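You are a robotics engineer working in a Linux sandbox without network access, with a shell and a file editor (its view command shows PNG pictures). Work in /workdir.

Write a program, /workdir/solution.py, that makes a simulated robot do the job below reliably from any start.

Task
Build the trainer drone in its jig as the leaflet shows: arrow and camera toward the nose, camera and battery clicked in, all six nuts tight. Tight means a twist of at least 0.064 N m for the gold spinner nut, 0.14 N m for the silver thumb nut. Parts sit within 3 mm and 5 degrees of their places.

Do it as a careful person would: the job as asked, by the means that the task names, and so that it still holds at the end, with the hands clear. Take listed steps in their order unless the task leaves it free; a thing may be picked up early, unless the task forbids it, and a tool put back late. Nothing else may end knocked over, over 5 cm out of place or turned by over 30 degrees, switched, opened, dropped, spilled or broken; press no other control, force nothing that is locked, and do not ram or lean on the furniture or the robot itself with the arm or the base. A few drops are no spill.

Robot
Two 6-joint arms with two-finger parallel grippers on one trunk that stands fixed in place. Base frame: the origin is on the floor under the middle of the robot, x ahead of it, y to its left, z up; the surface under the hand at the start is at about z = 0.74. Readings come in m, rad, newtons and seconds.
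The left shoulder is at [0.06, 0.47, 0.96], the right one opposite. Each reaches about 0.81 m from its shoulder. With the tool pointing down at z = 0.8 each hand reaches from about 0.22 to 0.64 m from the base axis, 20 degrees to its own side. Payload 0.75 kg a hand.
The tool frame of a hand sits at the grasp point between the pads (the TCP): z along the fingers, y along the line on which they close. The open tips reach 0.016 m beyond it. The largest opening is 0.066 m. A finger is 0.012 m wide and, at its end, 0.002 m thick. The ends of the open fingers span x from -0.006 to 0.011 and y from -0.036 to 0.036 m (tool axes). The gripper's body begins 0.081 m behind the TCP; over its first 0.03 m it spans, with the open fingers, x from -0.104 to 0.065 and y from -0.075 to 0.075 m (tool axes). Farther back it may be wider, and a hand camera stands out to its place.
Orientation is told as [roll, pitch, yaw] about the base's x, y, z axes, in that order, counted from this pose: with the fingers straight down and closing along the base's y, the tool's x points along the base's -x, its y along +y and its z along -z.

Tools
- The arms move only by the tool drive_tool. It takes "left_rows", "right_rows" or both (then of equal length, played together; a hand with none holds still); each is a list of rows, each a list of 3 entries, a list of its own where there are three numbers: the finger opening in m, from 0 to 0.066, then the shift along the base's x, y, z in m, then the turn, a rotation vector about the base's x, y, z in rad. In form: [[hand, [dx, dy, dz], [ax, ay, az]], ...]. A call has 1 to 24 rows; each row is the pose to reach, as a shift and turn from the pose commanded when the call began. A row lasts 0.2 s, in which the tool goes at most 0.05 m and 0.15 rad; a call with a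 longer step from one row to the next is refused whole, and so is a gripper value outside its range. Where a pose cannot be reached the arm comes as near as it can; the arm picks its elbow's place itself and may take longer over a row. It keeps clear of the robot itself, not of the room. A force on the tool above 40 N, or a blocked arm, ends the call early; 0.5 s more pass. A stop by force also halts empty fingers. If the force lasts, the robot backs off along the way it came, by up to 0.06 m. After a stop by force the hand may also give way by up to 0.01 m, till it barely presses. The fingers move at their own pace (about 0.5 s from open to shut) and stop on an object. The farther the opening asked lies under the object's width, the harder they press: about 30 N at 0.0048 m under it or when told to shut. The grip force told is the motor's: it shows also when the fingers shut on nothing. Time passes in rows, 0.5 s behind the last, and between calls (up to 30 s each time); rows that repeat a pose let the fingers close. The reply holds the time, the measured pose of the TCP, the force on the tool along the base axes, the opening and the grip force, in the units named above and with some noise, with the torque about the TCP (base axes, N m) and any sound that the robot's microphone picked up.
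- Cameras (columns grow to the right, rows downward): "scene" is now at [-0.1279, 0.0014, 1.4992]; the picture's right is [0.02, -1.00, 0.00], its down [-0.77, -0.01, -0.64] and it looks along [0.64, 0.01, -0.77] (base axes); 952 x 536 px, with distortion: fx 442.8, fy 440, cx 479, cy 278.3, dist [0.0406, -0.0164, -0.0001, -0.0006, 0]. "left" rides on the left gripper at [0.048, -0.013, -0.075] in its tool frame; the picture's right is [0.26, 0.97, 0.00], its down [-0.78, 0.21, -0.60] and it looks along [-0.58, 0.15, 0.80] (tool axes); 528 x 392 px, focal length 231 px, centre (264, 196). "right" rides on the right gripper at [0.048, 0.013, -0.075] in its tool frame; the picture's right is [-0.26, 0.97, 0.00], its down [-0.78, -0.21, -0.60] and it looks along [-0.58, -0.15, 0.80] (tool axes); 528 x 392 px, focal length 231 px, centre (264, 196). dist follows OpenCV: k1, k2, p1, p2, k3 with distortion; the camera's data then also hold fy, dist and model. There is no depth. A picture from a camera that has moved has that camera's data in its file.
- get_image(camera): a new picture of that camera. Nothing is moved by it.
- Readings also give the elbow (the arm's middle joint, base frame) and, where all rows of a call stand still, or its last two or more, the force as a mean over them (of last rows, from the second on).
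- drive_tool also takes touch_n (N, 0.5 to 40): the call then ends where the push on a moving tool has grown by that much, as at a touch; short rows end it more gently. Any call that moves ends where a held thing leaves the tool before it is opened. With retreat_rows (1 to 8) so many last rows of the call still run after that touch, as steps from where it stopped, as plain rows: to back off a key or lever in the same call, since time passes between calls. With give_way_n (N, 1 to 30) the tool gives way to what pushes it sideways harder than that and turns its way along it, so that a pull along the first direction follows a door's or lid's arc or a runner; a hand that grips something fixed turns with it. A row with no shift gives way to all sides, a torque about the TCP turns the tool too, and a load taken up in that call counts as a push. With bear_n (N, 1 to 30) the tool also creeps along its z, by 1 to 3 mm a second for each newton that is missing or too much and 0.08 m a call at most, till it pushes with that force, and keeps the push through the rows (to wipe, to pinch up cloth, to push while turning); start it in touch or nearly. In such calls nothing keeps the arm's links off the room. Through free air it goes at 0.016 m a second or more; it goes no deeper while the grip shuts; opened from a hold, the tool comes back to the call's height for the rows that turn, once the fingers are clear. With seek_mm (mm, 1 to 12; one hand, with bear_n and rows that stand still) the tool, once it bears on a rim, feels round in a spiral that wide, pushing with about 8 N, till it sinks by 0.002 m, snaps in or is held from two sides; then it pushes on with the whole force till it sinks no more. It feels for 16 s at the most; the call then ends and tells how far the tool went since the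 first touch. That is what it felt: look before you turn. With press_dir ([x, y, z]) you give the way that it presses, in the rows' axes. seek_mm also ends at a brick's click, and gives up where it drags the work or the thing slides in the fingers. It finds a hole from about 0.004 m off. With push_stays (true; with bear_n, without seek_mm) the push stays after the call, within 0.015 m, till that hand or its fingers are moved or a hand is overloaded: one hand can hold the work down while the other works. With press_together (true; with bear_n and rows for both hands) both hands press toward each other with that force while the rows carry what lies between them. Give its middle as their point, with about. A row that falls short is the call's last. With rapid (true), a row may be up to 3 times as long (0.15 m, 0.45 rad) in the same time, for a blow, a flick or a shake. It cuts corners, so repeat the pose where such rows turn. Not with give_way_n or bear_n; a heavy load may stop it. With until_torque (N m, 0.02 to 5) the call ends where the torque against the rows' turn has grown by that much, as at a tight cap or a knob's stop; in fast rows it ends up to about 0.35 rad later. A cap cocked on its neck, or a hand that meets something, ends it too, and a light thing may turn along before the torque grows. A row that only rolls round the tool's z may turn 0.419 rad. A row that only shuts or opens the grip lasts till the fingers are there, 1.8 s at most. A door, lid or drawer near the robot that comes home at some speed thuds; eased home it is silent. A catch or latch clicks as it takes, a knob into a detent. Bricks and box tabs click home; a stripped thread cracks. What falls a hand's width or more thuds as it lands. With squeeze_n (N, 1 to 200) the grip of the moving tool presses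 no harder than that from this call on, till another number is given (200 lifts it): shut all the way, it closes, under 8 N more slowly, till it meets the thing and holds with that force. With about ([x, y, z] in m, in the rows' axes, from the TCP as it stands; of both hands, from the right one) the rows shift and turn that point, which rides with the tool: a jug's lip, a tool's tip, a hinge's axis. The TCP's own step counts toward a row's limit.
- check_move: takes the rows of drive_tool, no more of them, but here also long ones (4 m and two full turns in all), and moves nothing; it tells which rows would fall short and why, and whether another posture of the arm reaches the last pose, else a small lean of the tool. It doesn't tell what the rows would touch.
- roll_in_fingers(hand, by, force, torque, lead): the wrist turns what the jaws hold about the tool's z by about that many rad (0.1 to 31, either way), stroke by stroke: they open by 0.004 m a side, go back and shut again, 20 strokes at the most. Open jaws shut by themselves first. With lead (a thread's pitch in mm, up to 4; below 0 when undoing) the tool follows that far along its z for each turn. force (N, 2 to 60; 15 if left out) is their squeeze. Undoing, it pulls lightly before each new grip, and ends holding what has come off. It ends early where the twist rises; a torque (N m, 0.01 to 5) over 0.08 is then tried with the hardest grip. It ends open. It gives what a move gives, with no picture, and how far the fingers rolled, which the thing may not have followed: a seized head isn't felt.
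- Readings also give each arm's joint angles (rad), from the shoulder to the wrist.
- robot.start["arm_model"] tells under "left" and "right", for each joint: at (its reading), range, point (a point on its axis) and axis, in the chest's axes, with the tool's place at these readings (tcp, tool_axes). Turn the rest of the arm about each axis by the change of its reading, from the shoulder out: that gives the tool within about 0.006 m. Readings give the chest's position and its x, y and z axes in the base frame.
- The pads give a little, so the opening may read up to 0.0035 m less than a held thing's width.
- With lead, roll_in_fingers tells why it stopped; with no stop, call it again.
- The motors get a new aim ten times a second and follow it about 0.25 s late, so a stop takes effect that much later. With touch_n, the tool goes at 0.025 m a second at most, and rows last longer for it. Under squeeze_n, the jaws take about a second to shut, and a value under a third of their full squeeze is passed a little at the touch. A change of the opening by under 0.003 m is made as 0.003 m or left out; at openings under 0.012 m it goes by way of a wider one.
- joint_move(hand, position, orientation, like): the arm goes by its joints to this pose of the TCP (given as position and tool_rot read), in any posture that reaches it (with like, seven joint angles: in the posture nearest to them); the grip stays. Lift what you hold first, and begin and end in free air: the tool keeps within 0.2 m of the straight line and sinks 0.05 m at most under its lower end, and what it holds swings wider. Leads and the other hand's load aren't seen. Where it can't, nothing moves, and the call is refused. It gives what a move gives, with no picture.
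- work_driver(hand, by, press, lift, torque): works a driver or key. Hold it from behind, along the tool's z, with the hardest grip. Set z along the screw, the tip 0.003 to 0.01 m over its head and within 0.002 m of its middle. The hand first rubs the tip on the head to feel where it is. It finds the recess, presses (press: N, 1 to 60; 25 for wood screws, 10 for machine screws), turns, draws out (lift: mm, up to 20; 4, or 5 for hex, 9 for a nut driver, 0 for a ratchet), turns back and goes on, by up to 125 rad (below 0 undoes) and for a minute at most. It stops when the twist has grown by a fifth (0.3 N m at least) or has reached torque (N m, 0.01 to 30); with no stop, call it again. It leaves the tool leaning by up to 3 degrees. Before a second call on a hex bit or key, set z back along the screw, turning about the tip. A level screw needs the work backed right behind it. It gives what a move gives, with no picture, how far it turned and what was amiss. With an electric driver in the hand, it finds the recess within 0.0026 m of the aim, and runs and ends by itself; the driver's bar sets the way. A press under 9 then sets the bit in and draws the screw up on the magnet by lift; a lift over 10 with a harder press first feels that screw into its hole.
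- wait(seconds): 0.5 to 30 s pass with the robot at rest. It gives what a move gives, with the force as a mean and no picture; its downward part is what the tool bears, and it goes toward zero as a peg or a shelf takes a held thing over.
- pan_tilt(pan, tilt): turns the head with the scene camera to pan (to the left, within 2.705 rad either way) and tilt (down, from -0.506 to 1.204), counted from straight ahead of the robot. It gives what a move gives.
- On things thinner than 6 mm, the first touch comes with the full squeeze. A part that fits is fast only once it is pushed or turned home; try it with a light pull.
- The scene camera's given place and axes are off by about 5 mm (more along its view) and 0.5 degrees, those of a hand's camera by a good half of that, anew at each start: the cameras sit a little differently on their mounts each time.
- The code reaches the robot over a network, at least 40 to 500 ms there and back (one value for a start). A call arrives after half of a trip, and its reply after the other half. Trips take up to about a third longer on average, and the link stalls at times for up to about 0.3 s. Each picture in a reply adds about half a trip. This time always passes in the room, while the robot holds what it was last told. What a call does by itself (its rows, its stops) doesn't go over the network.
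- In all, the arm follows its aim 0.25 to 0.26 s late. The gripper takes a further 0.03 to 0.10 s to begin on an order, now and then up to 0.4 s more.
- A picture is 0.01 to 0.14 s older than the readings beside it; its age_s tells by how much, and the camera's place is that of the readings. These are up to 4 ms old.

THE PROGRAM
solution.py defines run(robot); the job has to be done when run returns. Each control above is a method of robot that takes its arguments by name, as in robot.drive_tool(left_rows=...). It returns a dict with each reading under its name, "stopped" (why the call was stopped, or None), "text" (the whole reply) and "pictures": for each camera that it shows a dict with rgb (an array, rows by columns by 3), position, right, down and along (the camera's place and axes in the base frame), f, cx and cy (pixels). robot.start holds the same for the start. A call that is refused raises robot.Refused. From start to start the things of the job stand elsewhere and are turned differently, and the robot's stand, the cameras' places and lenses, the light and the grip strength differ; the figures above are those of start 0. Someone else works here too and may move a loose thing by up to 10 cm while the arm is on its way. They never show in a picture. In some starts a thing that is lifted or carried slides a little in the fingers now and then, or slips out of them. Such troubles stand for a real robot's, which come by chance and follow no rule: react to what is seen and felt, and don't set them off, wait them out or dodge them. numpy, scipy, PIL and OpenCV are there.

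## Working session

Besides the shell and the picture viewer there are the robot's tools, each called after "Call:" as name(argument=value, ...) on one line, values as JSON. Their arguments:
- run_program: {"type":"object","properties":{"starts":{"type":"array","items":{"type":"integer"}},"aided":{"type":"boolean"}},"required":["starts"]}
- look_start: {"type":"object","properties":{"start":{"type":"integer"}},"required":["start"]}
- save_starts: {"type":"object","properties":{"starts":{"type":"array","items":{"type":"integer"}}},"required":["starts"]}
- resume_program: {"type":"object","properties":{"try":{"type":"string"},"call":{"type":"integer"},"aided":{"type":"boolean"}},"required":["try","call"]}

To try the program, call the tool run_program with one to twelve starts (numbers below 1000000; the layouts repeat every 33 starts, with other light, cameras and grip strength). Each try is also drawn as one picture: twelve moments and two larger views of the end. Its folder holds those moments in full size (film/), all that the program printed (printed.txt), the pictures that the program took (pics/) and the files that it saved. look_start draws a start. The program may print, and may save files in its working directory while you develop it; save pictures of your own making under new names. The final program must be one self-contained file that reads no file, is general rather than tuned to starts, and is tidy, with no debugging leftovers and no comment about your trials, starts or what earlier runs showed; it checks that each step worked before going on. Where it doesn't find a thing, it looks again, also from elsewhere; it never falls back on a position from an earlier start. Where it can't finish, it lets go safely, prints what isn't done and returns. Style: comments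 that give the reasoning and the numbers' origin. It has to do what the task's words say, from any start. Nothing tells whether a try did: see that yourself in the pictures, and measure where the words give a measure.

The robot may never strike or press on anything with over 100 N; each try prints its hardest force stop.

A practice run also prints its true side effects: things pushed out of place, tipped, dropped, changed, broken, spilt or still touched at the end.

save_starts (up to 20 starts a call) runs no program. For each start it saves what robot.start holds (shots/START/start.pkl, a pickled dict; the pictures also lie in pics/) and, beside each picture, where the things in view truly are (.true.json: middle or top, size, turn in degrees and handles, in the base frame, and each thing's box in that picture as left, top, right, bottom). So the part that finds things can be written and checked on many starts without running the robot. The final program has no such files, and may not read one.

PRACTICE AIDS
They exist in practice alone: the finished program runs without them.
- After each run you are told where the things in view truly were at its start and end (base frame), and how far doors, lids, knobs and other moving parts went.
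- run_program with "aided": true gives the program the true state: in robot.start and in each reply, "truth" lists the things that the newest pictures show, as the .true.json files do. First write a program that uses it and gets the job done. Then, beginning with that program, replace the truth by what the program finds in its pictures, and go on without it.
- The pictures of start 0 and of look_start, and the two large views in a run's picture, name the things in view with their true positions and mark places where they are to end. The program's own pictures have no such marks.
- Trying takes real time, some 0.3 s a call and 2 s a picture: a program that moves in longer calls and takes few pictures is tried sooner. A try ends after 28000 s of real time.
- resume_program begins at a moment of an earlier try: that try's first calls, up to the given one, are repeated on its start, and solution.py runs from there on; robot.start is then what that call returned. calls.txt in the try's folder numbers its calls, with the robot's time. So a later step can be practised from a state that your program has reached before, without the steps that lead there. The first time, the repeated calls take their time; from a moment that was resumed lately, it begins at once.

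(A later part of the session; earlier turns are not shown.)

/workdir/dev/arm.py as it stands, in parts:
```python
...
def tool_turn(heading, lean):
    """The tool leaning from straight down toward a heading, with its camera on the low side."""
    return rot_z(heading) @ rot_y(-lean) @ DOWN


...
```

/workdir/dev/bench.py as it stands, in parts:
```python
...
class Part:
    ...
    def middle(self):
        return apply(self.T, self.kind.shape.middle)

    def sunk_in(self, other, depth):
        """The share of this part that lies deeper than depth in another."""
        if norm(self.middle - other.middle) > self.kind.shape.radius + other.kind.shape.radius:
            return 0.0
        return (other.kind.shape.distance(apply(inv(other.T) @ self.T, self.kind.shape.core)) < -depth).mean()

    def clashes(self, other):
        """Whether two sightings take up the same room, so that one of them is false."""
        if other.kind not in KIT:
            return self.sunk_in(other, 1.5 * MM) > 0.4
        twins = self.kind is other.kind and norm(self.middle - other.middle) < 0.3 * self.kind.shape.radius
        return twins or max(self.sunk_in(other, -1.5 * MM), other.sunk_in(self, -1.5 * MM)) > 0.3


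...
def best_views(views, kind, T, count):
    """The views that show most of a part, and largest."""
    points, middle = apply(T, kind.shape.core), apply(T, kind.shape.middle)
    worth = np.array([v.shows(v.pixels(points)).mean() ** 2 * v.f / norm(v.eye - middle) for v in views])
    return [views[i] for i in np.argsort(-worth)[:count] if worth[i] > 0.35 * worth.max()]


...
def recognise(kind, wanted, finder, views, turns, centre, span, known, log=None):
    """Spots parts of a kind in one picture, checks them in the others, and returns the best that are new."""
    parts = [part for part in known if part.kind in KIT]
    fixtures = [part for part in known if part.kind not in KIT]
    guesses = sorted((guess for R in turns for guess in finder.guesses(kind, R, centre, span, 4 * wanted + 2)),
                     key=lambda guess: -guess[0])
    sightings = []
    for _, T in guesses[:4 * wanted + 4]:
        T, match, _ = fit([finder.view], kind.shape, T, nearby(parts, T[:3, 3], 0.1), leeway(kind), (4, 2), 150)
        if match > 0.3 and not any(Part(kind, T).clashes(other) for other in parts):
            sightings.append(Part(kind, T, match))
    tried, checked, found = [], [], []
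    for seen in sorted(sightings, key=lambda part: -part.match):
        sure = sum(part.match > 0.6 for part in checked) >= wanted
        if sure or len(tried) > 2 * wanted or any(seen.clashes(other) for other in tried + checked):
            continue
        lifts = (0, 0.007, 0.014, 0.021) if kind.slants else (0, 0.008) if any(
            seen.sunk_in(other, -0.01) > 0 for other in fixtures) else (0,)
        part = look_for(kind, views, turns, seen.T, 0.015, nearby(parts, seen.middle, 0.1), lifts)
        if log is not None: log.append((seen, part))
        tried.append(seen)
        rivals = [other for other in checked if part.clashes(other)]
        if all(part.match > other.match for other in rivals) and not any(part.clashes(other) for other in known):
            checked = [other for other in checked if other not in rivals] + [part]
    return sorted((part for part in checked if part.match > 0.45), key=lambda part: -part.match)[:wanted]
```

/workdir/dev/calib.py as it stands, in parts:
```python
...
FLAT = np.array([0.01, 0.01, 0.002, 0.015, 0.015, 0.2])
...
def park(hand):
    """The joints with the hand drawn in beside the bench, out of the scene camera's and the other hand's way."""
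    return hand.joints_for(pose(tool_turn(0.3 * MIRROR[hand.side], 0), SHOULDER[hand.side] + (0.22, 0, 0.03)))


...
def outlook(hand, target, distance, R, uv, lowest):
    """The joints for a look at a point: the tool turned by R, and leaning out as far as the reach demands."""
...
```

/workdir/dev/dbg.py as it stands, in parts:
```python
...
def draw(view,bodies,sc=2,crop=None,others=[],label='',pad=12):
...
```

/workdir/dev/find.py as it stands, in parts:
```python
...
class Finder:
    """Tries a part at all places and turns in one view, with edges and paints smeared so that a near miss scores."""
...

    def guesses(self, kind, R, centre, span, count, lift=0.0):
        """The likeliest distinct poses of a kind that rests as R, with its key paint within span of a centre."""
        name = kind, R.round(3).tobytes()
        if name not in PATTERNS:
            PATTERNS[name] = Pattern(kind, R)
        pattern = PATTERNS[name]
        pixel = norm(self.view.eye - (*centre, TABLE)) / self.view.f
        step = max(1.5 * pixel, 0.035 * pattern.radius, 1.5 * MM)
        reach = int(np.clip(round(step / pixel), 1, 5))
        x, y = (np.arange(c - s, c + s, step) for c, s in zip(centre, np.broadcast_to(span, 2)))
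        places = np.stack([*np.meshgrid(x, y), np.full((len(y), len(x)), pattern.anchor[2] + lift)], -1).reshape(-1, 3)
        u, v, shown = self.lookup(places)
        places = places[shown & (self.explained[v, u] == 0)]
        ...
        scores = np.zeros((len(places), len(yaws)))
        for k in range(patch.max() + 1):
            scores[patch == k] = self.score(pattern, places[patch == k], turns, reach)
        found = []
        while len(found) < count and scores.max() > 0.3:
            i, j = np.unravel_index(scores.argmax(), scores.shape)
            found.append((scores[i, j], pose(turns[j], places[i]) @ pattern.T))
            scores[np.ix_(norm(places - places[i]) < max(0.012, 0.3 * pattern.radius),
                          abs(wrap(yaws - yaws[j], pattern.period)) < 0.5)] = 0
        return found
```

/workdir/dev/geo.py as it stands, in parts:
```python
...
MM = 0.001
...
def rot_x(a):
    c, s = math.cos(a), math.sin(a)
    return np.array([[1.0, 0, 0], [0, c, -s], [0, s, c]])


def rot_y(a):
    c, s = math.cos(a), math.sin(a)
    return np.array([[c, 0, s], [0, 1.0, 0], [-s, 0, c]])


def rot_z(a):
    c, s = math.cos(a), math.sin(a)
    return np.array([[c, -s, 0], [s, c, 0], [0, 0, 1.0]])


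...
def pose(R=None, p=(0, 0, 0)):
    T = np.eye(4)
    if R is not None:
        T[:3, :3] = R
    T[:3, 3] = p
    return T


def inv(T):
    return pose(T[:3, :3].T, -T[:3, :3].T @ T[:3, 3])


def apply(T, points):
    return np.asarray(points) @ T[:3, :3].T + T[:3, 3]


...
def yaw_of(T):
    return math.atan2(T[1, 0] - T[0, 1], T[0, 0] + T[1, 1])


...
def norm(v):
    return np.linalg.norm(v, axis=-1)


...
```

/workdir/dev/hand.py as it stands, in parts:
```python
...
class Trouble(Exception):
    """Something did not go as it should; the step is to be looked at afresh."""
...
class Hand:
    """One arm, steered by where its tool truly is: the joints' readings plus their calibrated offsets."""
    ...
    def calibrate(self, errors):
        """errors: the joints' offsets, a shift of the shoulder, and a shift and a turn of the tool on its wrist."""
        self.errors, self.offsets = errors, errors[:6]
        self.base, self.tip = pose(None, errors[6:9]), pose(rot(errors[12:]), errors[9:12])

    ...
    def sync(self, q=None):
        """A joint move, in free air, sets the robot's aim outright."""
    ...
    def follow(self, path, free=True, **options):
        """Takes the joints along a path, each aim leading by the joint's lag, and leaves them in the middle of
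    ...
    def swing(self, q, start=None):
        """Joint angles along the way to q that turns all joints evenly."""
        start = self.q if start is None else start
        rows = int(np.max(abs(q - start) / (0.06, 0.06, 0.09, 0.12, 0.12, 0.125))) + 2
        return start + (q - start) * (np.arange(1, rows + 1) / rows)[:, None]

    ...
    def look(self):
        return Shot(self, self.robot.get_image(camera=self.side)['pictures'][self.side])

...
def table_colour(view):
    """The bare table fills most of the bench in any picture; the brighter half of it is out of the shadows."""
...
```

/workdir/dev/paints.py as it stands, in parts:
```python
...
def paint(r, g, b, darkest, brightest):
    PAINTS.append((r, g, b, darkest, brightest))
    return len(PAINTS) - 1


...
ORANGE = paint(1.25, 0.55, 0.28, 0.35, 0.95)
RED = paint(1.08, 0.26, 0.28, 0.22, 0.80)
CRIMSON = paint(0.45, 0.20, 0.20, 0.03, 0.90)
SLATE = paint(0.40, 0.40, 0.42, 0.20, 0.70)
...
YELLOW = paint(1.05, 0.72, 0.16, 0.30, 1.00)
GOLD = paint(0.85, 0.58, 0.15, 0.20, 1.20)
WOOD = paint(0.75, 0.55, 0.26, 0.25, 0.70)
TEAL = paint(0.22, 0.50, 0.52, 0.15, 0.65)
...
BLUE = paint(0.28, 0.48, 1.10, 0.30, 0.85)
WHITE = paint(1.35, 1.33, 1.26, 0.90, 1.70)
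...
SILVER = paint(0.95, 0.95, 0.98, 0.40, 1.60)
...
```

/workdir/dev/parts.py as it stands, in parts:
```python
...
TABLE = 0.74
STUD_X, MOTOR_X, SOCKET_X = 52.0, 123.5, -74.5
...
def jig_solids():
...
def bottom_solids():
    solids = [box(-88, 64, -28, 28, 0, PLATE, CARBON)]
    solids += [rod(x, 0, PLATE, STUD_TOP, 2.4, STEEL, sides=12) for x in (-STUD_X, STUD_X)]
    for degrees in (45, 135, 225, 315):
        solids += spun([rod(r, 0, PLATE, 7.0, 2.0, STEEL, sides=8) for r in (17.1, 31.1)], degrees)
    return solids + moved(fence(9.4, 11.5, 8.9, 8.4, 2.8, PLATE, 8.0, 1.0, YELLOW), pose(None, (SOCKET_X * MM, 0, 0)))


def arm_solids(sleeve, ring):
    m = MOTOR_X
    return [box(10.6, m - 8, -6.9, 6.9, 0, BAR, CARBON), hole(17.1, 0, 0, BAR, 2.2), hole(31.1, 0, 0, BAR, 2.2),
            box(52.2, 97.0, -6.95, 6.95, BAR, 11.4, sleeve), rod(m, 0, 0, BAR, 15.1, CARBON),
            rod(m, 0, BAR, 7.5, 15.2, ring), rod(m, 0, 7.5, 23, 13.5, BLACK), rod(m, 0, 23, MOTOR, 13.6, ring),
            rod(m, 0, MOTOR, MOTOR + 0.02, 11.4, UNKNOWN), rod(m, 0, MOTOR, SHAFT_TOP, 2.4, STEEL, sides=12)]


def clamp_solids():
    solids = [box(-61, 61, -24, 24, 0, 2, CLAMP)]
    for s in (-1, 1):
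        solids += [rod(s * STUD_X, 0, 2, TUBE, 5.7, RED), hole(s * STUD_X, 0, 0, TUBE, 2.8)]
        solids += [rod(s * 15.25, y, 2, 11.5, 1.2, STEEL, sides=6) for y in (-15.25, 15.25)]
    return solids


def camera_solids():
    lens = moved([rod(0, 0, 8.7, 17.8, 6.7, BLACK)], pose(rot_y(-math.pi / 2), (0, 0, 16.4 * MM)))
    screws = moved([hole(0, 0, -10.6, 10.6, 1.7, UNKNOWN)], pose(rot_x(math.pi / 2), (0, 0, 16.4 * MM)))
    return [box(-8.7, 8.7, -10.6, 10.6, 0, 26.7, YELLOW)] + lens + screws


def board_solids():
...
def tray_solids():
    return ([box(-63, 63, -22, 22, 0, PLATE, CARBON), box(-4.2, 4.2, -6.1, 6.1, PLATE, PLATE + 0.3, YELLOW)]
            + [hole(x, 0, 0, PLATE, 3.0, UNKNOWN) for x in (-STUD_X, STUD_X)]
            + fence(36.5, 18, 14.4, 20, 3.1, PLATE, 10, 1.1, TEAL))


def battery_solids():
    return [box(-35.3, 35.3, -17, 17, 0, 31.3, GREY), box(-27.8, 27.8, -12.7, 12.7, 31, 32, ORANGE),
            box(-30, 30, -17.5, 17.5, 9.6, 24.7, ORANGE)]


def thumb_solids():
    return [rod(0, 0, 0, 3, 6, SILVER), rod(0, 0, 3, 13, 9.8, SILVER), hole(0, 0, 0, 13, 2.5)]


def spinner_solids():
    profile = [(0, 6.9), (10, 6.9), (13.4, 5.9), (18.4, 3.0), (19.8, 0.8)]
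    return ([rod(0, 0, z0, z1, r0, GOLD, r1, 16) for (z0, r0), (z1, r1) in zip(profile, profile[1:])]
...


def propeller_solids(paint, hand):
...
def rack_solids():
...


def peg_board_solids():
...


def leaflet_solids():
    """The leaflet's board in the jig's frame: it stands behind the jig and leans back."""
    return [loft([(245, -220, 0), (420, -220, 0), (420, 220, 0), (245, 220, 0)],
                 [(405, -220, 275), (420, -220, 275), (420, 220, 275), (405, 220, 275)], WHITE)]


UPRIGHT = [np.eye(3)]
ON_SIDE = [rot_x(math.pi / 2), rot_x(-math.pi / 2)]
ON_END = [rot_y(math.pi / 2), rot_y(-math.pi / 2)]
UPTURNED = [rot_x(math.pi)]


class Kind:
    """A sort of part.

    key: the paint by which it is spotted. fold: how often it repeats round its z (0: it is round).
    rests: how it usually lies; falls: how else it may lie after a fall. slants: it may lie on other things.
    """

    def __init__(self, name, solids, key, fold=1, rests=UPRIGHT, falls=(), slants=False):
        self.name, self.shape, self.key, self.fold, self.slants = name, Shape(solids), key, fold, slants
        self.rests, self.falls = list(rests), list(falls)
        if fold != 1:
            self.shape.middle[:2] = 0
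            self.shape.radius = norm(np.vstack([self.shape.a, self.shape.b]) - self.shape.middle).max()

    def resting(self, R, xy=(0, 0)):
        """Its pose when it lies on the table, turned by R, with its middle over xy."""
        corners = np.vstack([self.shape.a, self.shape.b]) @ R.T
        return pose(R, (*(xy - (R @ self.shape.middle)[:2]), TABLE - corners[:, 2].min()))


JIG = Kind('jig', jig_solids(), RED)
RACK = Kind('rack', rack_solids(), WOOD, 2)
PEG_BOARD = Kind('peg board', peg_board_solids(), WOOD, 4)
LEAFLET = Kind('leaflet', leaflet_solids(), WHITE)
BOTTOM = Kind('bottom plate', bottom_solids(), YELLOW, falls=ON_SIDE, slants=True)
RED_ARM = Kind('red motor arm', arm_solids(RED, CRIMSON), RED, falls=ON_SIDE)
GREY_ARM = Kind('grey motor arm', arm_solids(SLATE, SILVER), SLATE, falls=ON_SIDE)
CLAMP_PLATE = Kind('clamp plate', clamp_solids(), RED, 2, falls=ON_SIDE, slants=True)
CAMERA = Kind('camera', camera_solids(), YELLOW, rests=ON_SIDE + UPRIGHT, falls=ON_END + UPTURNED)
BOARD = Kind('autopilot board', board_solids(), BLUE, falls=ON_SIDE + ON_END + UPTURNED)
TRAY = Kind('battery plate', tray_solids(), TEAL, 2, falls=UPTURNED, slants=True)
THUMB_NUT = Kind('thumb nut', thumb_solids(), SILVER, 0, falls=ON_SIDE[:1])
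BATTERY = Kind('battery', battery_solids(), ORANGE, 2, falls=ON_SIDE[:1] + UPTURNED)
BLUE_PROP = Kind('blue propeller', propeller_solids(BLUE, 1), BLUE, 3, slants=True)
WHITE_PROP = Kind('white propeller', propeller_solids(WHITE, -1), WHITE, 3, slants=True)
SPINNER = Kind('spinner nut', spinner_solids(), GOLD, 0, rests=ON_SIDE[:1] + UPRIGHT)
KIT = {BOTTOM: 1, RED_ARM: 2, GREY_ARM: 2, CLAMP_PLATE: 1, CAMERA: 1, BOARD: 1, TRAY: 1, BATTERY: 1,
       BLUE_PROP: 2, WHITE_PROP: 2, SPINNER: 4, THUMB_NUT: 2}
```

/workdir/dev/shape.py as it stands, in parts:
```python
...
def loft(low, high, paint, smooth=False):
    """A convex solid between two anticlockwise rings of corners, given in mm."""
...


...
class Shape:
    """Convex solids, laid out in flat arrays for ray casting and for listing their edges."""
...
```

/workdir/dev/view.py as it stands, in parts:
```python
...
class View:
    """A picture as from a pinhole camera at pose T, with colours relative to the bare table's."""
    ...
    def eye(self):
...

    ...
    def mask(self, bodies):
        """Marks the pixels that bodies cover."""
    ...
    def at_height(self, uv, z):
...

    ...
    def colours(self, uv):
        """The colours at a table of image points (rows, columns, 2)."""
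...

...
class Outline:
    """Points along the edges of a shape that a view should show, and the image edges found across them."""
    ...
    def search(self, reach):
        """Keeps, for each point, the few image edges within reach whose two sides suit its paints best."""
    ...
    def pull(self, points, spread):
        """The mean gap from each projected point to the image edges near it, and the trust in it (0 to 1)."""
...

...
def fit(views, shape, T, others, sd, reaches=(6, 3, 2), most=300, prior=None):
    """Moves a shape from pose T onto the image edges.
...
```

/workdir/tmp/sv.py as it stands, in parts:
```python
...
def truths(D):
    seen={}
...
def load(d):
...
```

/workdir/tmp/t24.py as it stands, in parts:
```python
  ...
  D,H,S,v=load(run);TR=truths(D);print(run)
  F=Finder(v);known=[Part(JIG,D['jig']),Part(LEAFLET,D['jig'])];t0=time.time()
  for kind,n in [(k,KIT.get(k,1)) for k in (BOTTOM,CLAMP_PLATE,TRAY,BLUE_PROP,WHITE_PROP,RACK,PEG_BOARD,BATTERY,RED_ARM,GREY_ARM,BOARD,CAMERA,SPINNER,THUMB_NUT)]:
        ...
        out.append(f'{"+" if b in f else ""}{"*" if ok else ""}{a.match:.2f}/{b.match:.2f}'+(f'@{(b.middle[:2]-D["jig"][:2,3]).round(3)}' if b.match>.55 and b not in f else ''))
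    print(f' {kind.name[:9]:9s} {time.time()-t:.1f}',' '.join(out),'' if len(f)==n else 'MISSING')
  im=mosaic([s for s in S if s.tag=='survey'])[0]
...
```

View /workdir/tmp/m.png

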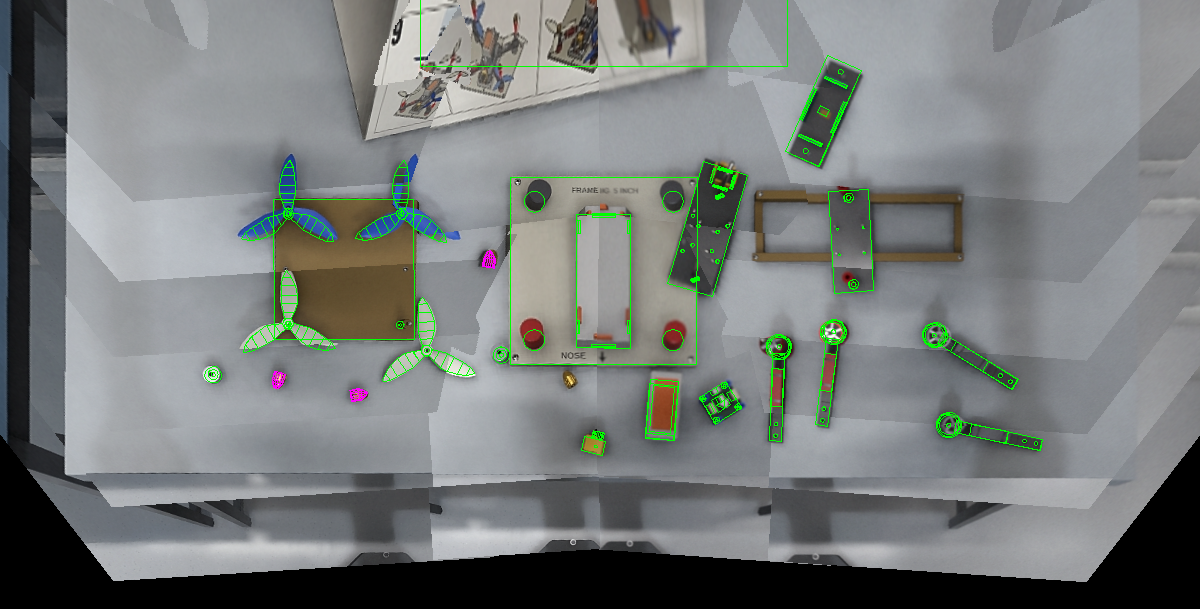

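```bash
cd /workdir; cat > tmp/t26.py <<'EOF'
from sv import *;from bench import *
D,H,S,v=load('runs/010_start6');F=Finder(v);known=[Part(JIG,D['jig'])];ims=[]
log=[];recognise(SPINNER,4,F,S,SPINNER.rests,D['jig'][:2,3]+(0.05,0),(0.3,0.64),known,log)
for a,b in log:
    if b.match<.5 and a.match>.6:
        print(a.middle,b.middle)
        ims+=[draw(v,[a.body],300,'auto')]+[draw(x,[b.body],300,'auto') for x in best_views(S,SPINNER,a.T,3)]
log=[];recognise(RACK,1,F,S,RACK.rests,D['jig'][:2,3]+(0.05,0),(0.3,0.64),known,log)
a,b=log[0];ims+=[draw(x,[b.body],300,'auto') for x in [v]+best_views(S,RACK,a.T,3)]
W=np.zeros((3*305,4*305,3),np.uint8)
for i,im in enumerate(ims[:12]): r,c=divmod(i,4);W[r*305:r*305+im.shape[0],c*305:c*305+im.shape[1]]=im
cv2.imwrite('tmp/m.png',W)
# leaflet corners
for s in (0,2,3,4,5,6,7,8):
    D,H,S,v=load(f'runs/010_start{s}');im=v.image;m=((im.mean(2)>1.12)).astype(np.uint8);m[260:]=0
    m=cv2.morphologyEx(m,cv2.MORPH_CLOSE,np.ones((7,7)));m=cv2.morphologyEx(m,cv2.MORPH_OPEN,np.ones((5,5)))
    c=max(cv2.findContours(m,0,1)[0],key=cv2.contourArea);q=cv2.approxPolyDP(cv2.convexHull(c),8,True)[:,0]
    q=q[np.argsort(q[:,1])];P=v.at_height(q[-2:],.74);print(s,len(q),q.ravel(),P[:,:2].ravel(),norm(P[0]-P[1]).round(3),np.median(im[m>0],0))
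EOF
python tmp/t26.py
```

```text
[ 0.3547 -0.0004  0.747 ] [0.3451 0.0031 0.7474]
[0.3559 0.0116 0.747 ] [ 0.3452 -0.0013  0.7489]
0 5 [382  58 567  59 386 116 424 185 558 191] [ 0.7544  0.1333  0.7305 -0.2074] 0.342 [1.275  1.2335 1.1977]
2 6 [596  60 419  66 592 139 434 184 557 185 458 193] [ 0.7648 -0.2011  0.7349  0.0583] 0.261 [1.1721 1.1442 1.1143]
3 5 [408  50 592  53 411 119 445 178 579 184] [ 0.7952  0.0827  0.7715 -0.2575] 0.341 [1.2485 1.2242 1.184 ]
4 8 [192   0 951   0 186   9 951  37 205  54 291 146 447 216 516 227] [ 0.7197  0.0933  0.6692 -0.1223] 0.221 [1.15   1.125  1.1099]
5 4 [559  66 371  69 552 199 384 202] [ 0.7193 -0.179   0.7193  0.2406] 0.42 [1.1497 1.1277 1.1087]
6 5 [507 103 370 118 511 163 430 212 391 218] [0.7481 0.1588 0.7199 0.2842] 0.128 [1.2026 1.1795 1.1205]
7 5 [427  75 532  76 530  86 427  94 478  97] [ 1.204   0.1574  1.1869 -0.0071] 0.165 [1.1244 1.1075 1.0727]
8 5 [544  83 385  88 391 143 540 196 459 199] [ 0.7814 -0.1818  0.7692  0.0588] 0.241 [1.298  1.2597 1.2129]
```

View /workdir/tmp/m.png

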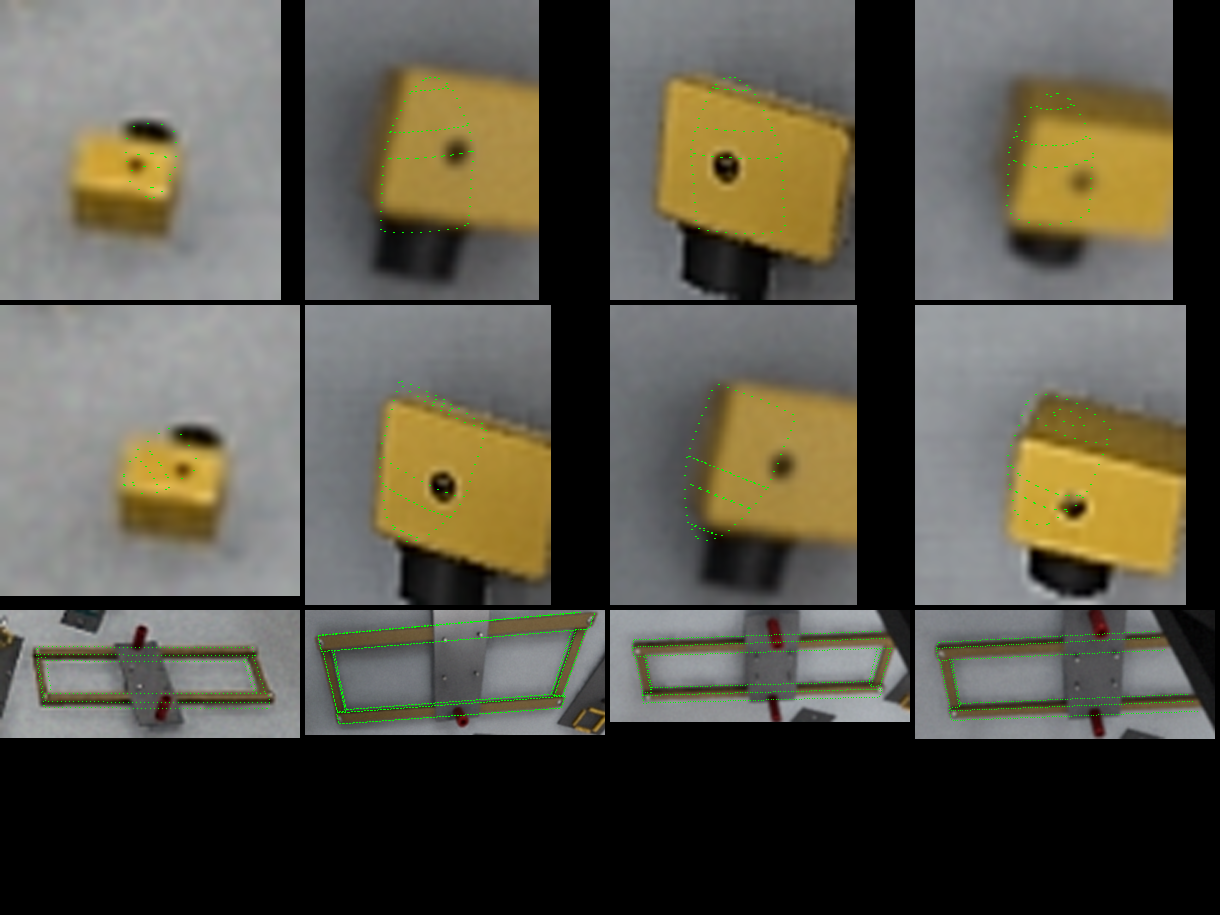

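```bash
cd /workdir; cat > tmp/t27.py <<'EOF'
from sv import *
for s,q in ((5,[(559,66),(371,69),(552,199),(384,202)]),(0,[(570,58),(382,58),(558,192),(390,192)])):
    D,H,S,v=load(f'runs/010_start{s}');q=np.array(q,float);B=v.at_height(q[2:],.74);w=norm(B[0]-B[1])
    zs=np.arange(.85,1.1,.001);z=zs[np.argmin([abs(norm(np.subtract(*v.at_height(q[:2],z)))-w) for z in zs])];print(w,z-.74,v.at_height(q[:2],z)-B)
EOF
python tmp/t27.py
```

```text
0.41956592895412526 0.2670000000000001 [[ 0.1355 -0.0017  0.267 ]
 [ 0.1416 -0.002   0.267 ]]
0.42417285264303045 0.2650000000000001 [[ 0.1485 -0.0061  0.265 ]
 [ 0.1477 -0.0059  0.265 ]]
```

```bash
cd /workdir; python - <<'EOF'
p='dev/parts.py';s=open(p).read()
i=s.index("def leaflet_solids");j=s.index("UPRIGHT = [")
s=s[:i]+'''def leaflet_solids():
    """An A3 sheet on a board that leans back."""
    low, high = ([(x, -210, z), (x + 3, -210, z), (x + 3, 210, z), (x, 210, z)] for x, z in ((0, 0), (142, 265)))
    return [loft(low, high, PAPER)]


'''+s[j:]
s=s.replace("leaflet_solids(), WHITE)","leaflet_solids(), PAPER)")
open(p,'w').write(s)
p='dev/paints.py';s=open(p).read()
s=s.replace("WOOD = paint(0.75, 0.55, 0.26, 0.25, 0.70)","WOOD = paint(0.75, 0.55, 0.26, 0.12, 0.70)")
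s=s.replace("CREAM = ","PAPER = paint(1.20, 1.17, 1.13, 0.85, 1.50)\nCREAM = ")
open(p,'w').write(s)
p='dev/find.py';s=open(p).read()
s=s.replace("count, lift=0.0):","count, lift=0.0, apart=0.5):").replace("< 0.5)] = 0","< apart)] = 0")
s=s.replace('''with its key paint within span of a centre."""''','''with its key paint within span of a centre.

        Poses in one place count as distinct when they are turned apart by so many rad.
        """''')
open(p,'w').write(s)
p='dev/bench.py';s=open(p).read()
s=s.replace("finder.guesses(kind, R, centre, span, 4 * wanted + 2))","finder.guesses(kind, R, centre, span, 4 * wanted + 2, apart=apart))")
s=s.replace("    guesses = sorted((guess for R in turns for guess in finder.guesses(kind, R, centre","    apart = 0.5 if kind.shape.radius > 0.05 else 9\n    guesses = sorted((guess for R in turns for guess in finder.guesses(kind, R, centre")
open(p,'w').write(s)
s=open('tmp/t24.py').read()
s=s.replace("known=[Part(JIG,D['jig']),Part(LEAFLET,D['jig'])];t0=time.time()","""known=[Part(JIG,D['jig'])];t0=time.time()
  L=sorted([fit([v],LEAFLET.shape,T,[],[.03,.03,.003,.01,.03,.1],(12,6,3))[:2] for _,T in F.guesses(LEAFLET,np.eye(3),(.8,0),(.25,.6),6)],key=lambda x:-x[1]);print(' leaflet',[(round(m,2),T[:2,3].round(2),round(yaw_of(T),2)) for T,m in L[:3]],time.time()-t0);known.append(Part(LEAFLET,L[0][0]))""")
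s=s.replace("""    print(f' {kind.name[:9]:9s}""","""    if len(f)<n or min(p.match for p in f)<.52 or any(o[0]=='+' and o[1]!='*' for o in out if kind in KIT and kind is not SPINNER) or any('@' in o and '*' not in o for o in out): print(f' {kind.name[:9]:9s}""")
open('tmp/t24.py','w').write(s)
EOF
python tmp/t24.py runs/010_start{0,2,3,4} > tmp/o1.txt & python tmp/t24.py runs/010_start{5,6,7,8} > tmp/o2.txt; wait; cat tmp/o1.txt tmp/o2.txt | sed 's/np.float64//g; s/array//g'
```

```text
runs/010_start0
 leaflet [((0.84), ([0.72, 0.  ]), -0.01), ((0.66), ([ 1.07, -0.03]), 3.11), ((0.47), ([ 0.94, -0.03]), 2.81)] 0.4456450939178467
14.339065313339233
runs/010_start2
 leaflet [((0.84), ([ 0.73, -0.07]), 0.06), ((0.53), ([ 0.74, -0.07]), -3.03), ((0.5), ([ 1.02, -0.06]), -3.11)] 0.43670058250427246
14.705108642578125
runs/010_start3
 leaflet [((0.85), ([ 0.77, -0.05]), -0.03), ((0.57), ([ 1.04, -0.05]), -3.14), ((0.54), ([ 0.97, -0.09]), 2.77)] 0.4154090881347656
16.472650051116943
runs/010_start4
 leaflet [((0.83), ([0.7 , 0.07]), -0.21), ((0.7), ([1.03, 0.01]), 2.97), ((0.4), ([ 0.87, -0.  ]), 2.3)] 0.5424222946166992
 rack      1.2 0.69/0.56@[ 0.053 -0.307] +0.69/0.58 0.53/0.49 
 red motor 1.0 +*0.62/0.47 +*0.62/0.54 
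 grey moto 0.8 +*0.71/0.65 0.53/0.09 0.46/0.09 MISSING
15.098414421081543
runs/010_start5
 leaflet [((0.83), ([0.71, 0.03]), 0.01), ((0.63), ([1.06, 0.  ]), 3.12), ((0.47), ([ 0.94, -0.  ]), 2.84)] 0.43316102027893066
 rack      1.3 0.65/0.50 0.36/0.28 0.35/0.21 MISSING
15.242286205291748
runs/010_start6
 leaflet [((0.85), ([0.76, 0.08]), 0.21), ((0.54), ([0.95, 0.08]), 2.94), ((0.54), ([0.99, 0.15]), -2.77)] 0.39212727546691895
 rack      1.2 0.71/0.45 0.53/0.34 0.42/0.36 MISSING
 red motor 1.1 +*0.62/0.49 +*0.60/0.48 
 thumb nut 0.6 +*0.83/0.71 0.82/0.76@[-0.184 -0.422] +*0.81/0.80 
15.954401016235352
runs/010_start7
 leaflet [((0.84), ([ 0.68, -0.1 ]), 0.03), ((0.51), ([ 0.86, -0.14]), 2.71), ((0.44), ([ 0.94, -0.08]), -2.93)] 0.5687730312347412
 rack      1.4 +0.72/0.59 0.64/0.57@[ 0.056 -0.235] 0.41/0.30 
 grey moto 1.9 +*0.74/0.69 0.50/0.39 +0.45/0.47 0.44/0.11 0.37/0.38 
15.78364086151123
runs/010_start8
 leaflet [((0.84), ([0.76, 0.03]), 0.06), ((0.48), ([ 1.02, -0.  ]), 2.87), ((0.41), ([ 0.91, -0.01]), 2.66)] 0.41818761825561523
 rack      0.9 0.68/0.62@[ 0.055 -0.308] 0.32/0.28 MISSING
14.452579736709595
```

```bash
cd /workdir; cat > tmp/t28.py <<'EOF'
from sv import *;from bench import *
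import paints,collections
N={v:k for k,v in vars(paints).items() if isinstance(v,int) and k.isupper()}
A=collections.defaultdict(lambda:collections.defaultdict(list))
for run in (0,4,6,8):
  D,H,S,v=load(f'runs/010_start{run}');F=Finder(v);known=[Part(JIG,D['jig'])]
  for kind in (RED_ARM,BOTTOM,BOARD,BATTERY,TRAY):
    for p in recognise(kind,KIT[kind],F,S,kind.rests,D['jig'][:2,3]+(0.05,0),(0.3,0.64),known):
      for x in best_views(S,kind,p.T,3):
        T=fit([x],kind.shape,p.T,[],[.002]*3+[.02]*3)[0];o=Outline(x,kind.shape,T,[],300);o.search(2);g,tr=o.pull(apply(T,o.points),.6)
        c=x.colours(np.stack([o.uv-1.5*o.across,o.uv+1.5*o.across]))
        for i in range(len(g)):
            k=np.argsort(o.paints[:,i]);A[kind.name][tuple(N[a] for a in o.paints[k,i])].append(np.r_[o.weight[i]*o.step,tr[i],c[k,i].ravel()])
for n,a in A.items():
    print(n);tot=sum(x[0] for l in a.values() for x in l)
    for k,l in a.items():
        l=np.array(l)
        if l[:,0].sum()>.04*tot: print('  ',k,(l[:,0].sum()/tot).round(2),np.average(l[:,1],weights=l[:,0]).round(2),np.median(l[:,2:],0).round(2))
EOF
python tmp/t28.py
```

```text
red motor arm
   ('UNKNOWN', 'CARBON') 0.24 0.64 [0.76 0.77 0.79 0.4  0.35 0.36]
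   ('RED', 'CARBON') 0.14 0.31 [0.37 0.18 0.18 0.35 0.32 0.33]
   ('UNKNOWN', 'RED') 0.08 0.67 [0.86 0.84 0.86 0.82 0.38 0.37]
   ('CRIMSON', 'CARBON') 0.08 0.45 [0.45 0.19 0.19 0.61 0.55 0.57]
   ('UNKNOWN', 'CRIMSON') 0.19 0.62 [0.62 0.55 0.55 0.54 0.27 0.27]
   ('CRIMSON', 'BLACK') 0.14 0.36 [0.56 0.22 0.23 0.26 0.18 0.18]
   ('UNKNOWN', 'STEEL') 0.04 0.68 [0.66 0.64 0.66 0.66 0.64 0.63]
bottom plate
   ('UNKNOWN', 'CARBON') 0.38 0.77 [0.75 0.76 0.76 0.41 0.4  0.39]
   ('CARBON', 'STEEL') 0.28 0.66 [0.38 0.37 0.36 0.48 0.47 0.45]
   ('UNKNOWN', 'STEEL') 0.09 0.71 [0.92 0.92 0.91 0.7  0.69 0.66]
   ('CARBON', 'YELLOW') 0.15 0.36 [0.43 0.36 0.25 0.76 0.59 0.23]
autopilot board
   ('UNKNOWN', 'GREEN') 0.17 0.66 [0.6  0.62 0.63 0.26 0.35 0.35]
   ('GREEN', 'BLUE') 0.1 0.54 [0.25 0.36 0.43 0.32 0.46 0.82]
   ('BLACK', 'GREEN') 0.15 0.44 [0.2  0.22 0.2  0.29 0.37 0.31]
   ('GREEN', 'WHITE') 0.07 0.71 [0.29 0.35 0.31 1.   0.99 0.96]
   ('BLACK', 'WHITE') 0.13 0.75 [0.25 0.26 0.24 1.14 1.14 1.1 ]
   ('GREEN', 'CREAM') 0.14 0.67 [0.29 0.34 0.29 1.08 1.05 0.91]
   ('UNKNOWN', 'BLUE') 0.1 0.74 [0.7  0.72 0.79 0.26 0.36 0.71]
   ('BLACK', 'BLUE') 0.09 0.38 [0.06 0.19 0.56 0.35 0.49 0.86]
battery
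   ('UNKNOWN', 'GREY') 0.41 0.67 [0.63 0.63 0.65 0.89 0.86 0.85]
   ('GREY', 'ORANGE') 0.53 0.72 [1.02 0.94 0.92 1.04 0.58 0.38]
battery plate
   ('UNKNOWN', 'CARBON') 0.42 0.78 [0.71 0.72 0.73 0.4  0.4  0.4 ]
   ('CARBON', 'YELLOW') 0.08 0.59 [0.42 0.39 0.36 0.7  0.56 0.32]
   ('CARBON', 'TEAL') 0.37 0.56 [0.34 0.36 0.36 0.28 0.44 0.45]
   ('TEAL', 'TEAL') 0.06 0.44 [0.27 0.38 0.39 0.35 0.5  0.5 ]
   ('UNKNOWN', 'TEAL') 0.06 0.68 [0.68 0.72 0.73 0.34 0.51 0.52]
```

```bash
cd /workdir; python - <<'EOF'
p='dev/paints.py';s=open(p).read()
s=s.replace("RED = paint(1.08, 0.26, 0.28, 0.22, 0.80)","RED = paint(1.08, 0.26, 0.28, 0.14, 0.80)")
open(p,'w').write(s)
p='dev/parts.py';s=open(p).read()
i=s.index("UPRIGHT = [")
s=s[:i]+'''UPRIGHT = [np.eye(3)]
ON_SIDE = [rot_x(math.pi / 2), rot_x(-math.pi / 2)]
ON_END = [rot_y(math.pi / 2), rot_y(-math.pi / 2)]
UPTURNED = [rot_x(math.pi)]


def across(axis, x, y, z, width, cost=0.0):
    """A place to grip: the fingers close on a point along an axis of the part (0, 1, 2)."""
    return [(np.array([x, y, z]) * MM, np.eye(3)[axis] * s, width * MM, cost) for s in (-1, 1)]


def round_about(x, z, width, cost=0.0, ways=24):
    """Places to grip an upright cylinder, from all sides."""
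    return [(np.array([x, 0, z]) * MM, rot_z(2 * math.pi * k / ways)[0], width * MM, cost) for k in range(ways)]


ARM_HOLDS = (across(1, 62, 0, 6.5, 13.9) + across(1, 84, 0, 6.5, 13.9, 0.1) + round_about(MOTOR_X, 15, 27, 0.6))
PROP_HOLDS = [(rot_z(k * 2 * math.pi / 3) @ c, rot_z(k * 2 * math.pi / 3) @ a, w, cost) for k in range(3)
              for z, cost in ((2.0, 0), (3.5, 0.1), (5.0, 0.4), (6.2, 0.8)) for c, a, w, _ in across(1, 7.5, 0, z, 13)]


class Kind:
    """A sort of part.

    key: the paint by which it is spotted. fold: how often it repeats round its z (0: it is round).
    rests: how it usually lies; falls: how else it may lie after a fall. slants: it may lie on other things.
    sure: the share of its outline that a true sighting shows at the least. holds: where it can be gripped.
    """

    def __init__(self, name, solids, key, fold=1, rests=UPRIGHT, falls=(), slants=False, sure=0.54, holds=()):
        self.name, self.shape, self.key, self.fold, self.slants = name, Shape(solids), key, fold, slants
        self.rests, self.falls, self.sure, self.holds = list(rests), list(falls), sure, holds
        if fold != 1:
            self.shape.middle[:2] = 0
            self.shape.radius = norm(np.vstack([self.shape.a, self.shape.b]) - self.shape.middle).max()

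    def resting(self, R, xy=(0, 0)):
        """Its pose when it lies on the table, turned by R, with its middle over xy."""
        corners = np.vstack([self.shape.a, self.shape.b]) @ R.T
        return pose(R, (*(xy - (R @ self.shape.middle)[:2]), TABLE - corners[:, 2].min()))


JIG = Kind('jig', jig_solids(), RED)
RACK = Kind('rack', rack_solids(), WOOD, 2, sure=0.44)
PEG_BOARD = Kind('peg board', peg_board_solids(), WOOD, 4, sure=0.48)
LEAFLET = Kind('leaflet', leaflet_solids(), PAPER)
BOTTOM = Kind('bottom plate', bottom_solids(), YELLOW, falls=ON_SIDE, slants=True, sure=0.5,
              holds=round_about(-STUD_X, 36, 4.8) + round_about(STUD_X, 36, 4.8, 0.2))
RED_ARM = Kind('red motor arm', arm_solids(RED, CRIMSON), RED, falls=ON_SIDE, sure=0.45, holds=ARM_HOLDS)
GREY_ARM = Kind('grey motor arm', arm_solids(SLATE, SILVER), SLATE, falls=ON_SIDE, holds=ARM_HOLDS)
CLAMP_PLATE = Kind('clamp plate', clamp_solids(), RED, 2, falls=ON_SIDE, slants=True,
                   holds=round_about(-STUD_X, 18, 11.4) + round_about(STUD_X, 18, 11.4))
CAMERA = Kind('camera', camera_solids(), YELLOW, rests=ON_SIDE + UPRIGHT, falls=ON_END + UPTURNED,
              holds=across(1, 0, 0, 17, 21.2) + across(0, -4.55, 0, 16.4, 26.5, 0.3) + across(2, 0, 0, 13.35, 26.7))
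BOARD = Kind('autopilot board', board_solids(), BLUE, falls=ON_SIDE + ON_END + UPTURNED,
             holds=across(1, 0, 0, 8.5, 37.1) + across(0, 0, 0, 8.5, 37.1, 0.1))
TRAY = Kind('battery plate', tray_solids(), TEAL, 2, falls=UPTURNED, slants=True,
            holds=[hold for x in (-13, 0, 13) for z in (4.0, 6.5) for hold in across(1, x, 0, z, 44, abs(x) / 100 + z / 40)])
THUMB_NUT = Kind('thumb nut', thumb_solids(), SILVER, 0, falls=ON_SIDE[:1], sure=0.62, holds=round_about(0, 8, 19.6))
BATTERY = Kind('battery', battery_solids(), ORANGE, 2, falls=ON_SIDE[:1] + UPTURNED,
               holds=[hold for x in (-15, 0, 15) for hold in across(1, x, 0, 19, 34.5, abs(x) / 40)] + across(2, 0, 0, 16, 32))
BLUE_PROP = Kind('blue propeller', propeller_solids(BLUE, 1), BLUE, 3, slants=True, sure=0.65, holds=PROP_HOLDS)
WHITE_PROP = Kind('white propeller', propeller_solids(WHITE, -1), WHITE, 3, slants=True, sure=0.68, holds=PROP_HOLDS)
SPINNER = Kind('spinner nut', spinner_solids(), GOLD, 0, rests=ON_SIDE[:1] + UPRIGHT, sure=0.55,
               holds=round_about(0, 6.5, 13.8))
# In the order in which they are looked for: a large or vivid part explains away what might pass for a plainer one.
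KIT = {BOTTOM: 1, CLAMP_PLATE: 1, TRAY: 1, BLUE_PROP: 2, WHITE_PROP: 2, BATTERY: 1, RED_ARM: 2, GREY_ARM: 2,
       BOARD: 1, CAMERA: 1, SPINNER: 4, THUMB_NUT: 2}
'''
open(p,'w').write(s)
p='dev/bench.py';s=open(p).read()
s=s.replace("""        if other.kind not in KIT:
            return self.sunk_in(other, 1.5 * MM) > 0.4
""","""        if other.kind not in KIT or self.kind not in KIT:
            return self.sunk_in(other, 1.5 * MM) > 0.4
""")
s=s.replace("sum(part.match > 0.6 for part in checked)","sum(part.match > kind.sure + 0.05 for part in checked)")
s=s.replace("if part.match > 0.45), key","if part.match > kind.sure), key")
s+='''

def scene_view(robot):
    picture = robot.get_image(camera='scene')['pictures']['scene']
    return View(picture, table_colour(View(picture, 1.0)))


def spot(kind, view, centre, span, sd):
    """The best fit of a large thing in one picture."""
    fits = [fit([view], kind.shape, T, [], sd, (12, 6, 3, 2)) for _, T in Finder(view).guesses(kind, UPRIGHT[0], centre, span, 5)]
    T, match, _ = max(fits, key=lambda x: x[1], default=(None, 0, 0))
    return Part(kind, T, match) if match > kind.sure else None


class Bench:
    """What is known of the things on the bench."""

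    def __init__(self, robot):
        self.robot, self.hands = robot, [Hand(robot, side) for side in SHOULDER]
        self.fixtures, self.loose, self.built = [], [], []

    @property
    def things(self):
        return self.fixtures + self.built + self.loose

    def missing(self, kind):
        return KIT.get(kind, 1) - sum(part.kind is kind for part in self.things)

    def set_up(self):
        """Finds the jig and the leaflet, and calibrates both arms and the scene camera on the jig."""
        for hand in self.hands:
            hand.sync(park(hand))
        for pan, tilt in ((0, 0.9), (0.15, 1.0), (-0.15, 0.8)):
            self.robot.pan_tilt(pan=pan, tilt=tilt)
            scene = scene_view(self.robot)
            seen = spot(JIG, scene, (0.45, 0), (0.3, 0.45), FLAT)
            if seen:
                break
        else:
            raise Trouble('the jig is not to be seen')
        self.jig, _ = calibrate(self.hands, seen.T)
        self.scene_error = self.jig @ inv(seen.T)
        scene.T = self.scene_error @ scene.T
        leaflet = spot(LEAFLET, scene, (0.8, 0), (0.25, 0.6), [0.03, 0.03, 0.003, 0.01, 0.03, 0.1])
        self.fixtures = [Part(JIG, self.jig)] + [leaflet] * bool(leaflet)

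    def sweep(self, hand, stagger=0.0):
        """Pictures from 0.27 m of all of the bench that a hand reaches."""
        s, shots = MIRROR[hand.side], []
        hand.opening = WIDEST
        for x, y in [(x, 0.36) for x in np.arange(0.27, 0.73, 0.09)] + [(0.66, 0.05), (0.38, 0.05), (0.28, 0.05)]:
            q = outlook(hand, np.array([x + stagger, -s * (y + stagger), TABLE]), 0.27, tool_turn(0.2 * s, 0), (264, 70), TABLE + 0.14)
            if q is not None:
                hand.follow(hand.swing(q))
                shots.append(hand.look())
        hand.follow(hand.swing(park(hand)))
        return shots

    def take_stock(self, kinds, pictures, shots, centre, span):
        """Looks through pictures for the missing parts of some kinds, as they usually lie and then as if fallen."""
        for fallen in (False, True):
            for picture in pictures:
                finder = None
                for kind in kinds:
                    turns = kind.falls if fallen else kind.rests
                    if self.missing(kind) > 0 and turns:
                        finder = finder or Finder(picture)
                        finder.explained = picture.mask([p.body for p in self.things if p.kind in KIT or p.kind is LEAFLET])
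                        found = recognise(kind, self.missing(kind), finder, shots, turns, centre, span, self.things)
                        (self.loose if kind in KIT else self.fixtures).extend(found)

    def survey(self, stagger=0.0):
        shots = [shot for hand in self.hands for shot in self.sweep(hand, stagger)]
        scene = scene_view(self.robot)
        scene.T = self.scene_error @ scene.T
        self.take_stock(list(KIT) + [RACK, PEG_BOARD], [scene] + shots, shots, (0.52, 0), (0.32, 0.72))
'''
open(p,'w').write(s)
EOF
cat > tmp/t29.py <<'EOF'
from sv import *;from bench import *
KINDS={k.name:k for k in list(KIT)+[JIG,RACK,PEG_BOARD,LEAFLET]}
def world(run):
  D,H,S,v=load(run);TR=truths(D);t=time.time()
  B=Bench.__new__(Bench);B.hands=list(H.values());B.jig=D['jig'];B.loose=[];B.built=[]
  B.fixtures=[Part(JIG,B.jig),spot(LEAFLET,v,(0.8,0),(0.25,0.6),[0.03,0.03,0.003,0.01,0.03,0.1])]
  S=[s for s in S if s.tag=='survey']
  B.take_stock(list(KIT)+[RACK,PEG_BOARD],[v]+S,S,(0.52,0),(0.32,0.72))
  bad=[(p.kind.name,p.middle.round(3),round(p.match,2)) for p in B.loose if p.kind is not SPINNER and min(norm(p.middle-x) for nm,x,_ in TR if nm==p.kind.name)>(.035 if p.kind.fold==3 else .02)]
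  print(run,round(time.time()-t),'missing',[k.name for k in KINDS.values() if B.missing(k)],'bad',bad,'gold',[round(float(p.match),2) for p in B.loose if p.kind is SPINNER])
  pickle.dump([(p.kind.name,p.T) for p in B.things],open(run+'/world.pkl','wb'))
if __name__=='__main__':
  for run in sys.argv[1:]: world(run)
EOF
python tmp/t29.py runs/010_start{0,2,3,4} runs/009_start1 > tmp/o1.txt 2>&1 & python tmp/t29.py runs/010_start{5,6,7,8} > tmp/o2.txt 2>&1; wait; cat tmp/o1.txt tmp/o2.txt | sed 's/np.float64//g; s/array//g'
```

```text
runs/010_start0 13 missing [] bad [] gold [0.75, 0.74, 0.74, 0.74]
runs/010_start2 15 missing [] bad [] gold [0.73, 0.72, 0.71, 0.69]
runs/010_start3 26 missing [] bad [] gold [0.73, 0.7, 0.7, 0.65]
runs/010_start4 24 missing [] bad [] gold [0.68, 0.68, 0.66, 0.65]
runs/009_start1 19 missing [] bad [] gold [0.73, 0.72, 0.69, 0.66]
runs/010_start5 34 missing [] bad [('thumb nut', ([ 0.563, -0.299,  0.739]), (0.67))] gold [0.72, 0.63, 0.63, 0.61]
runs/010_start6 14 missing [] bad [] gold [0.79, 0.71, 0.69, 0.65]
runs/010_start7 13 missing [] bad [] gold [0.74, 0.7, 0.68, 0.66]
runs/010_start8 14 missing [] bad [] gold [0.73, 0.73, 0.69, 0.62]
```

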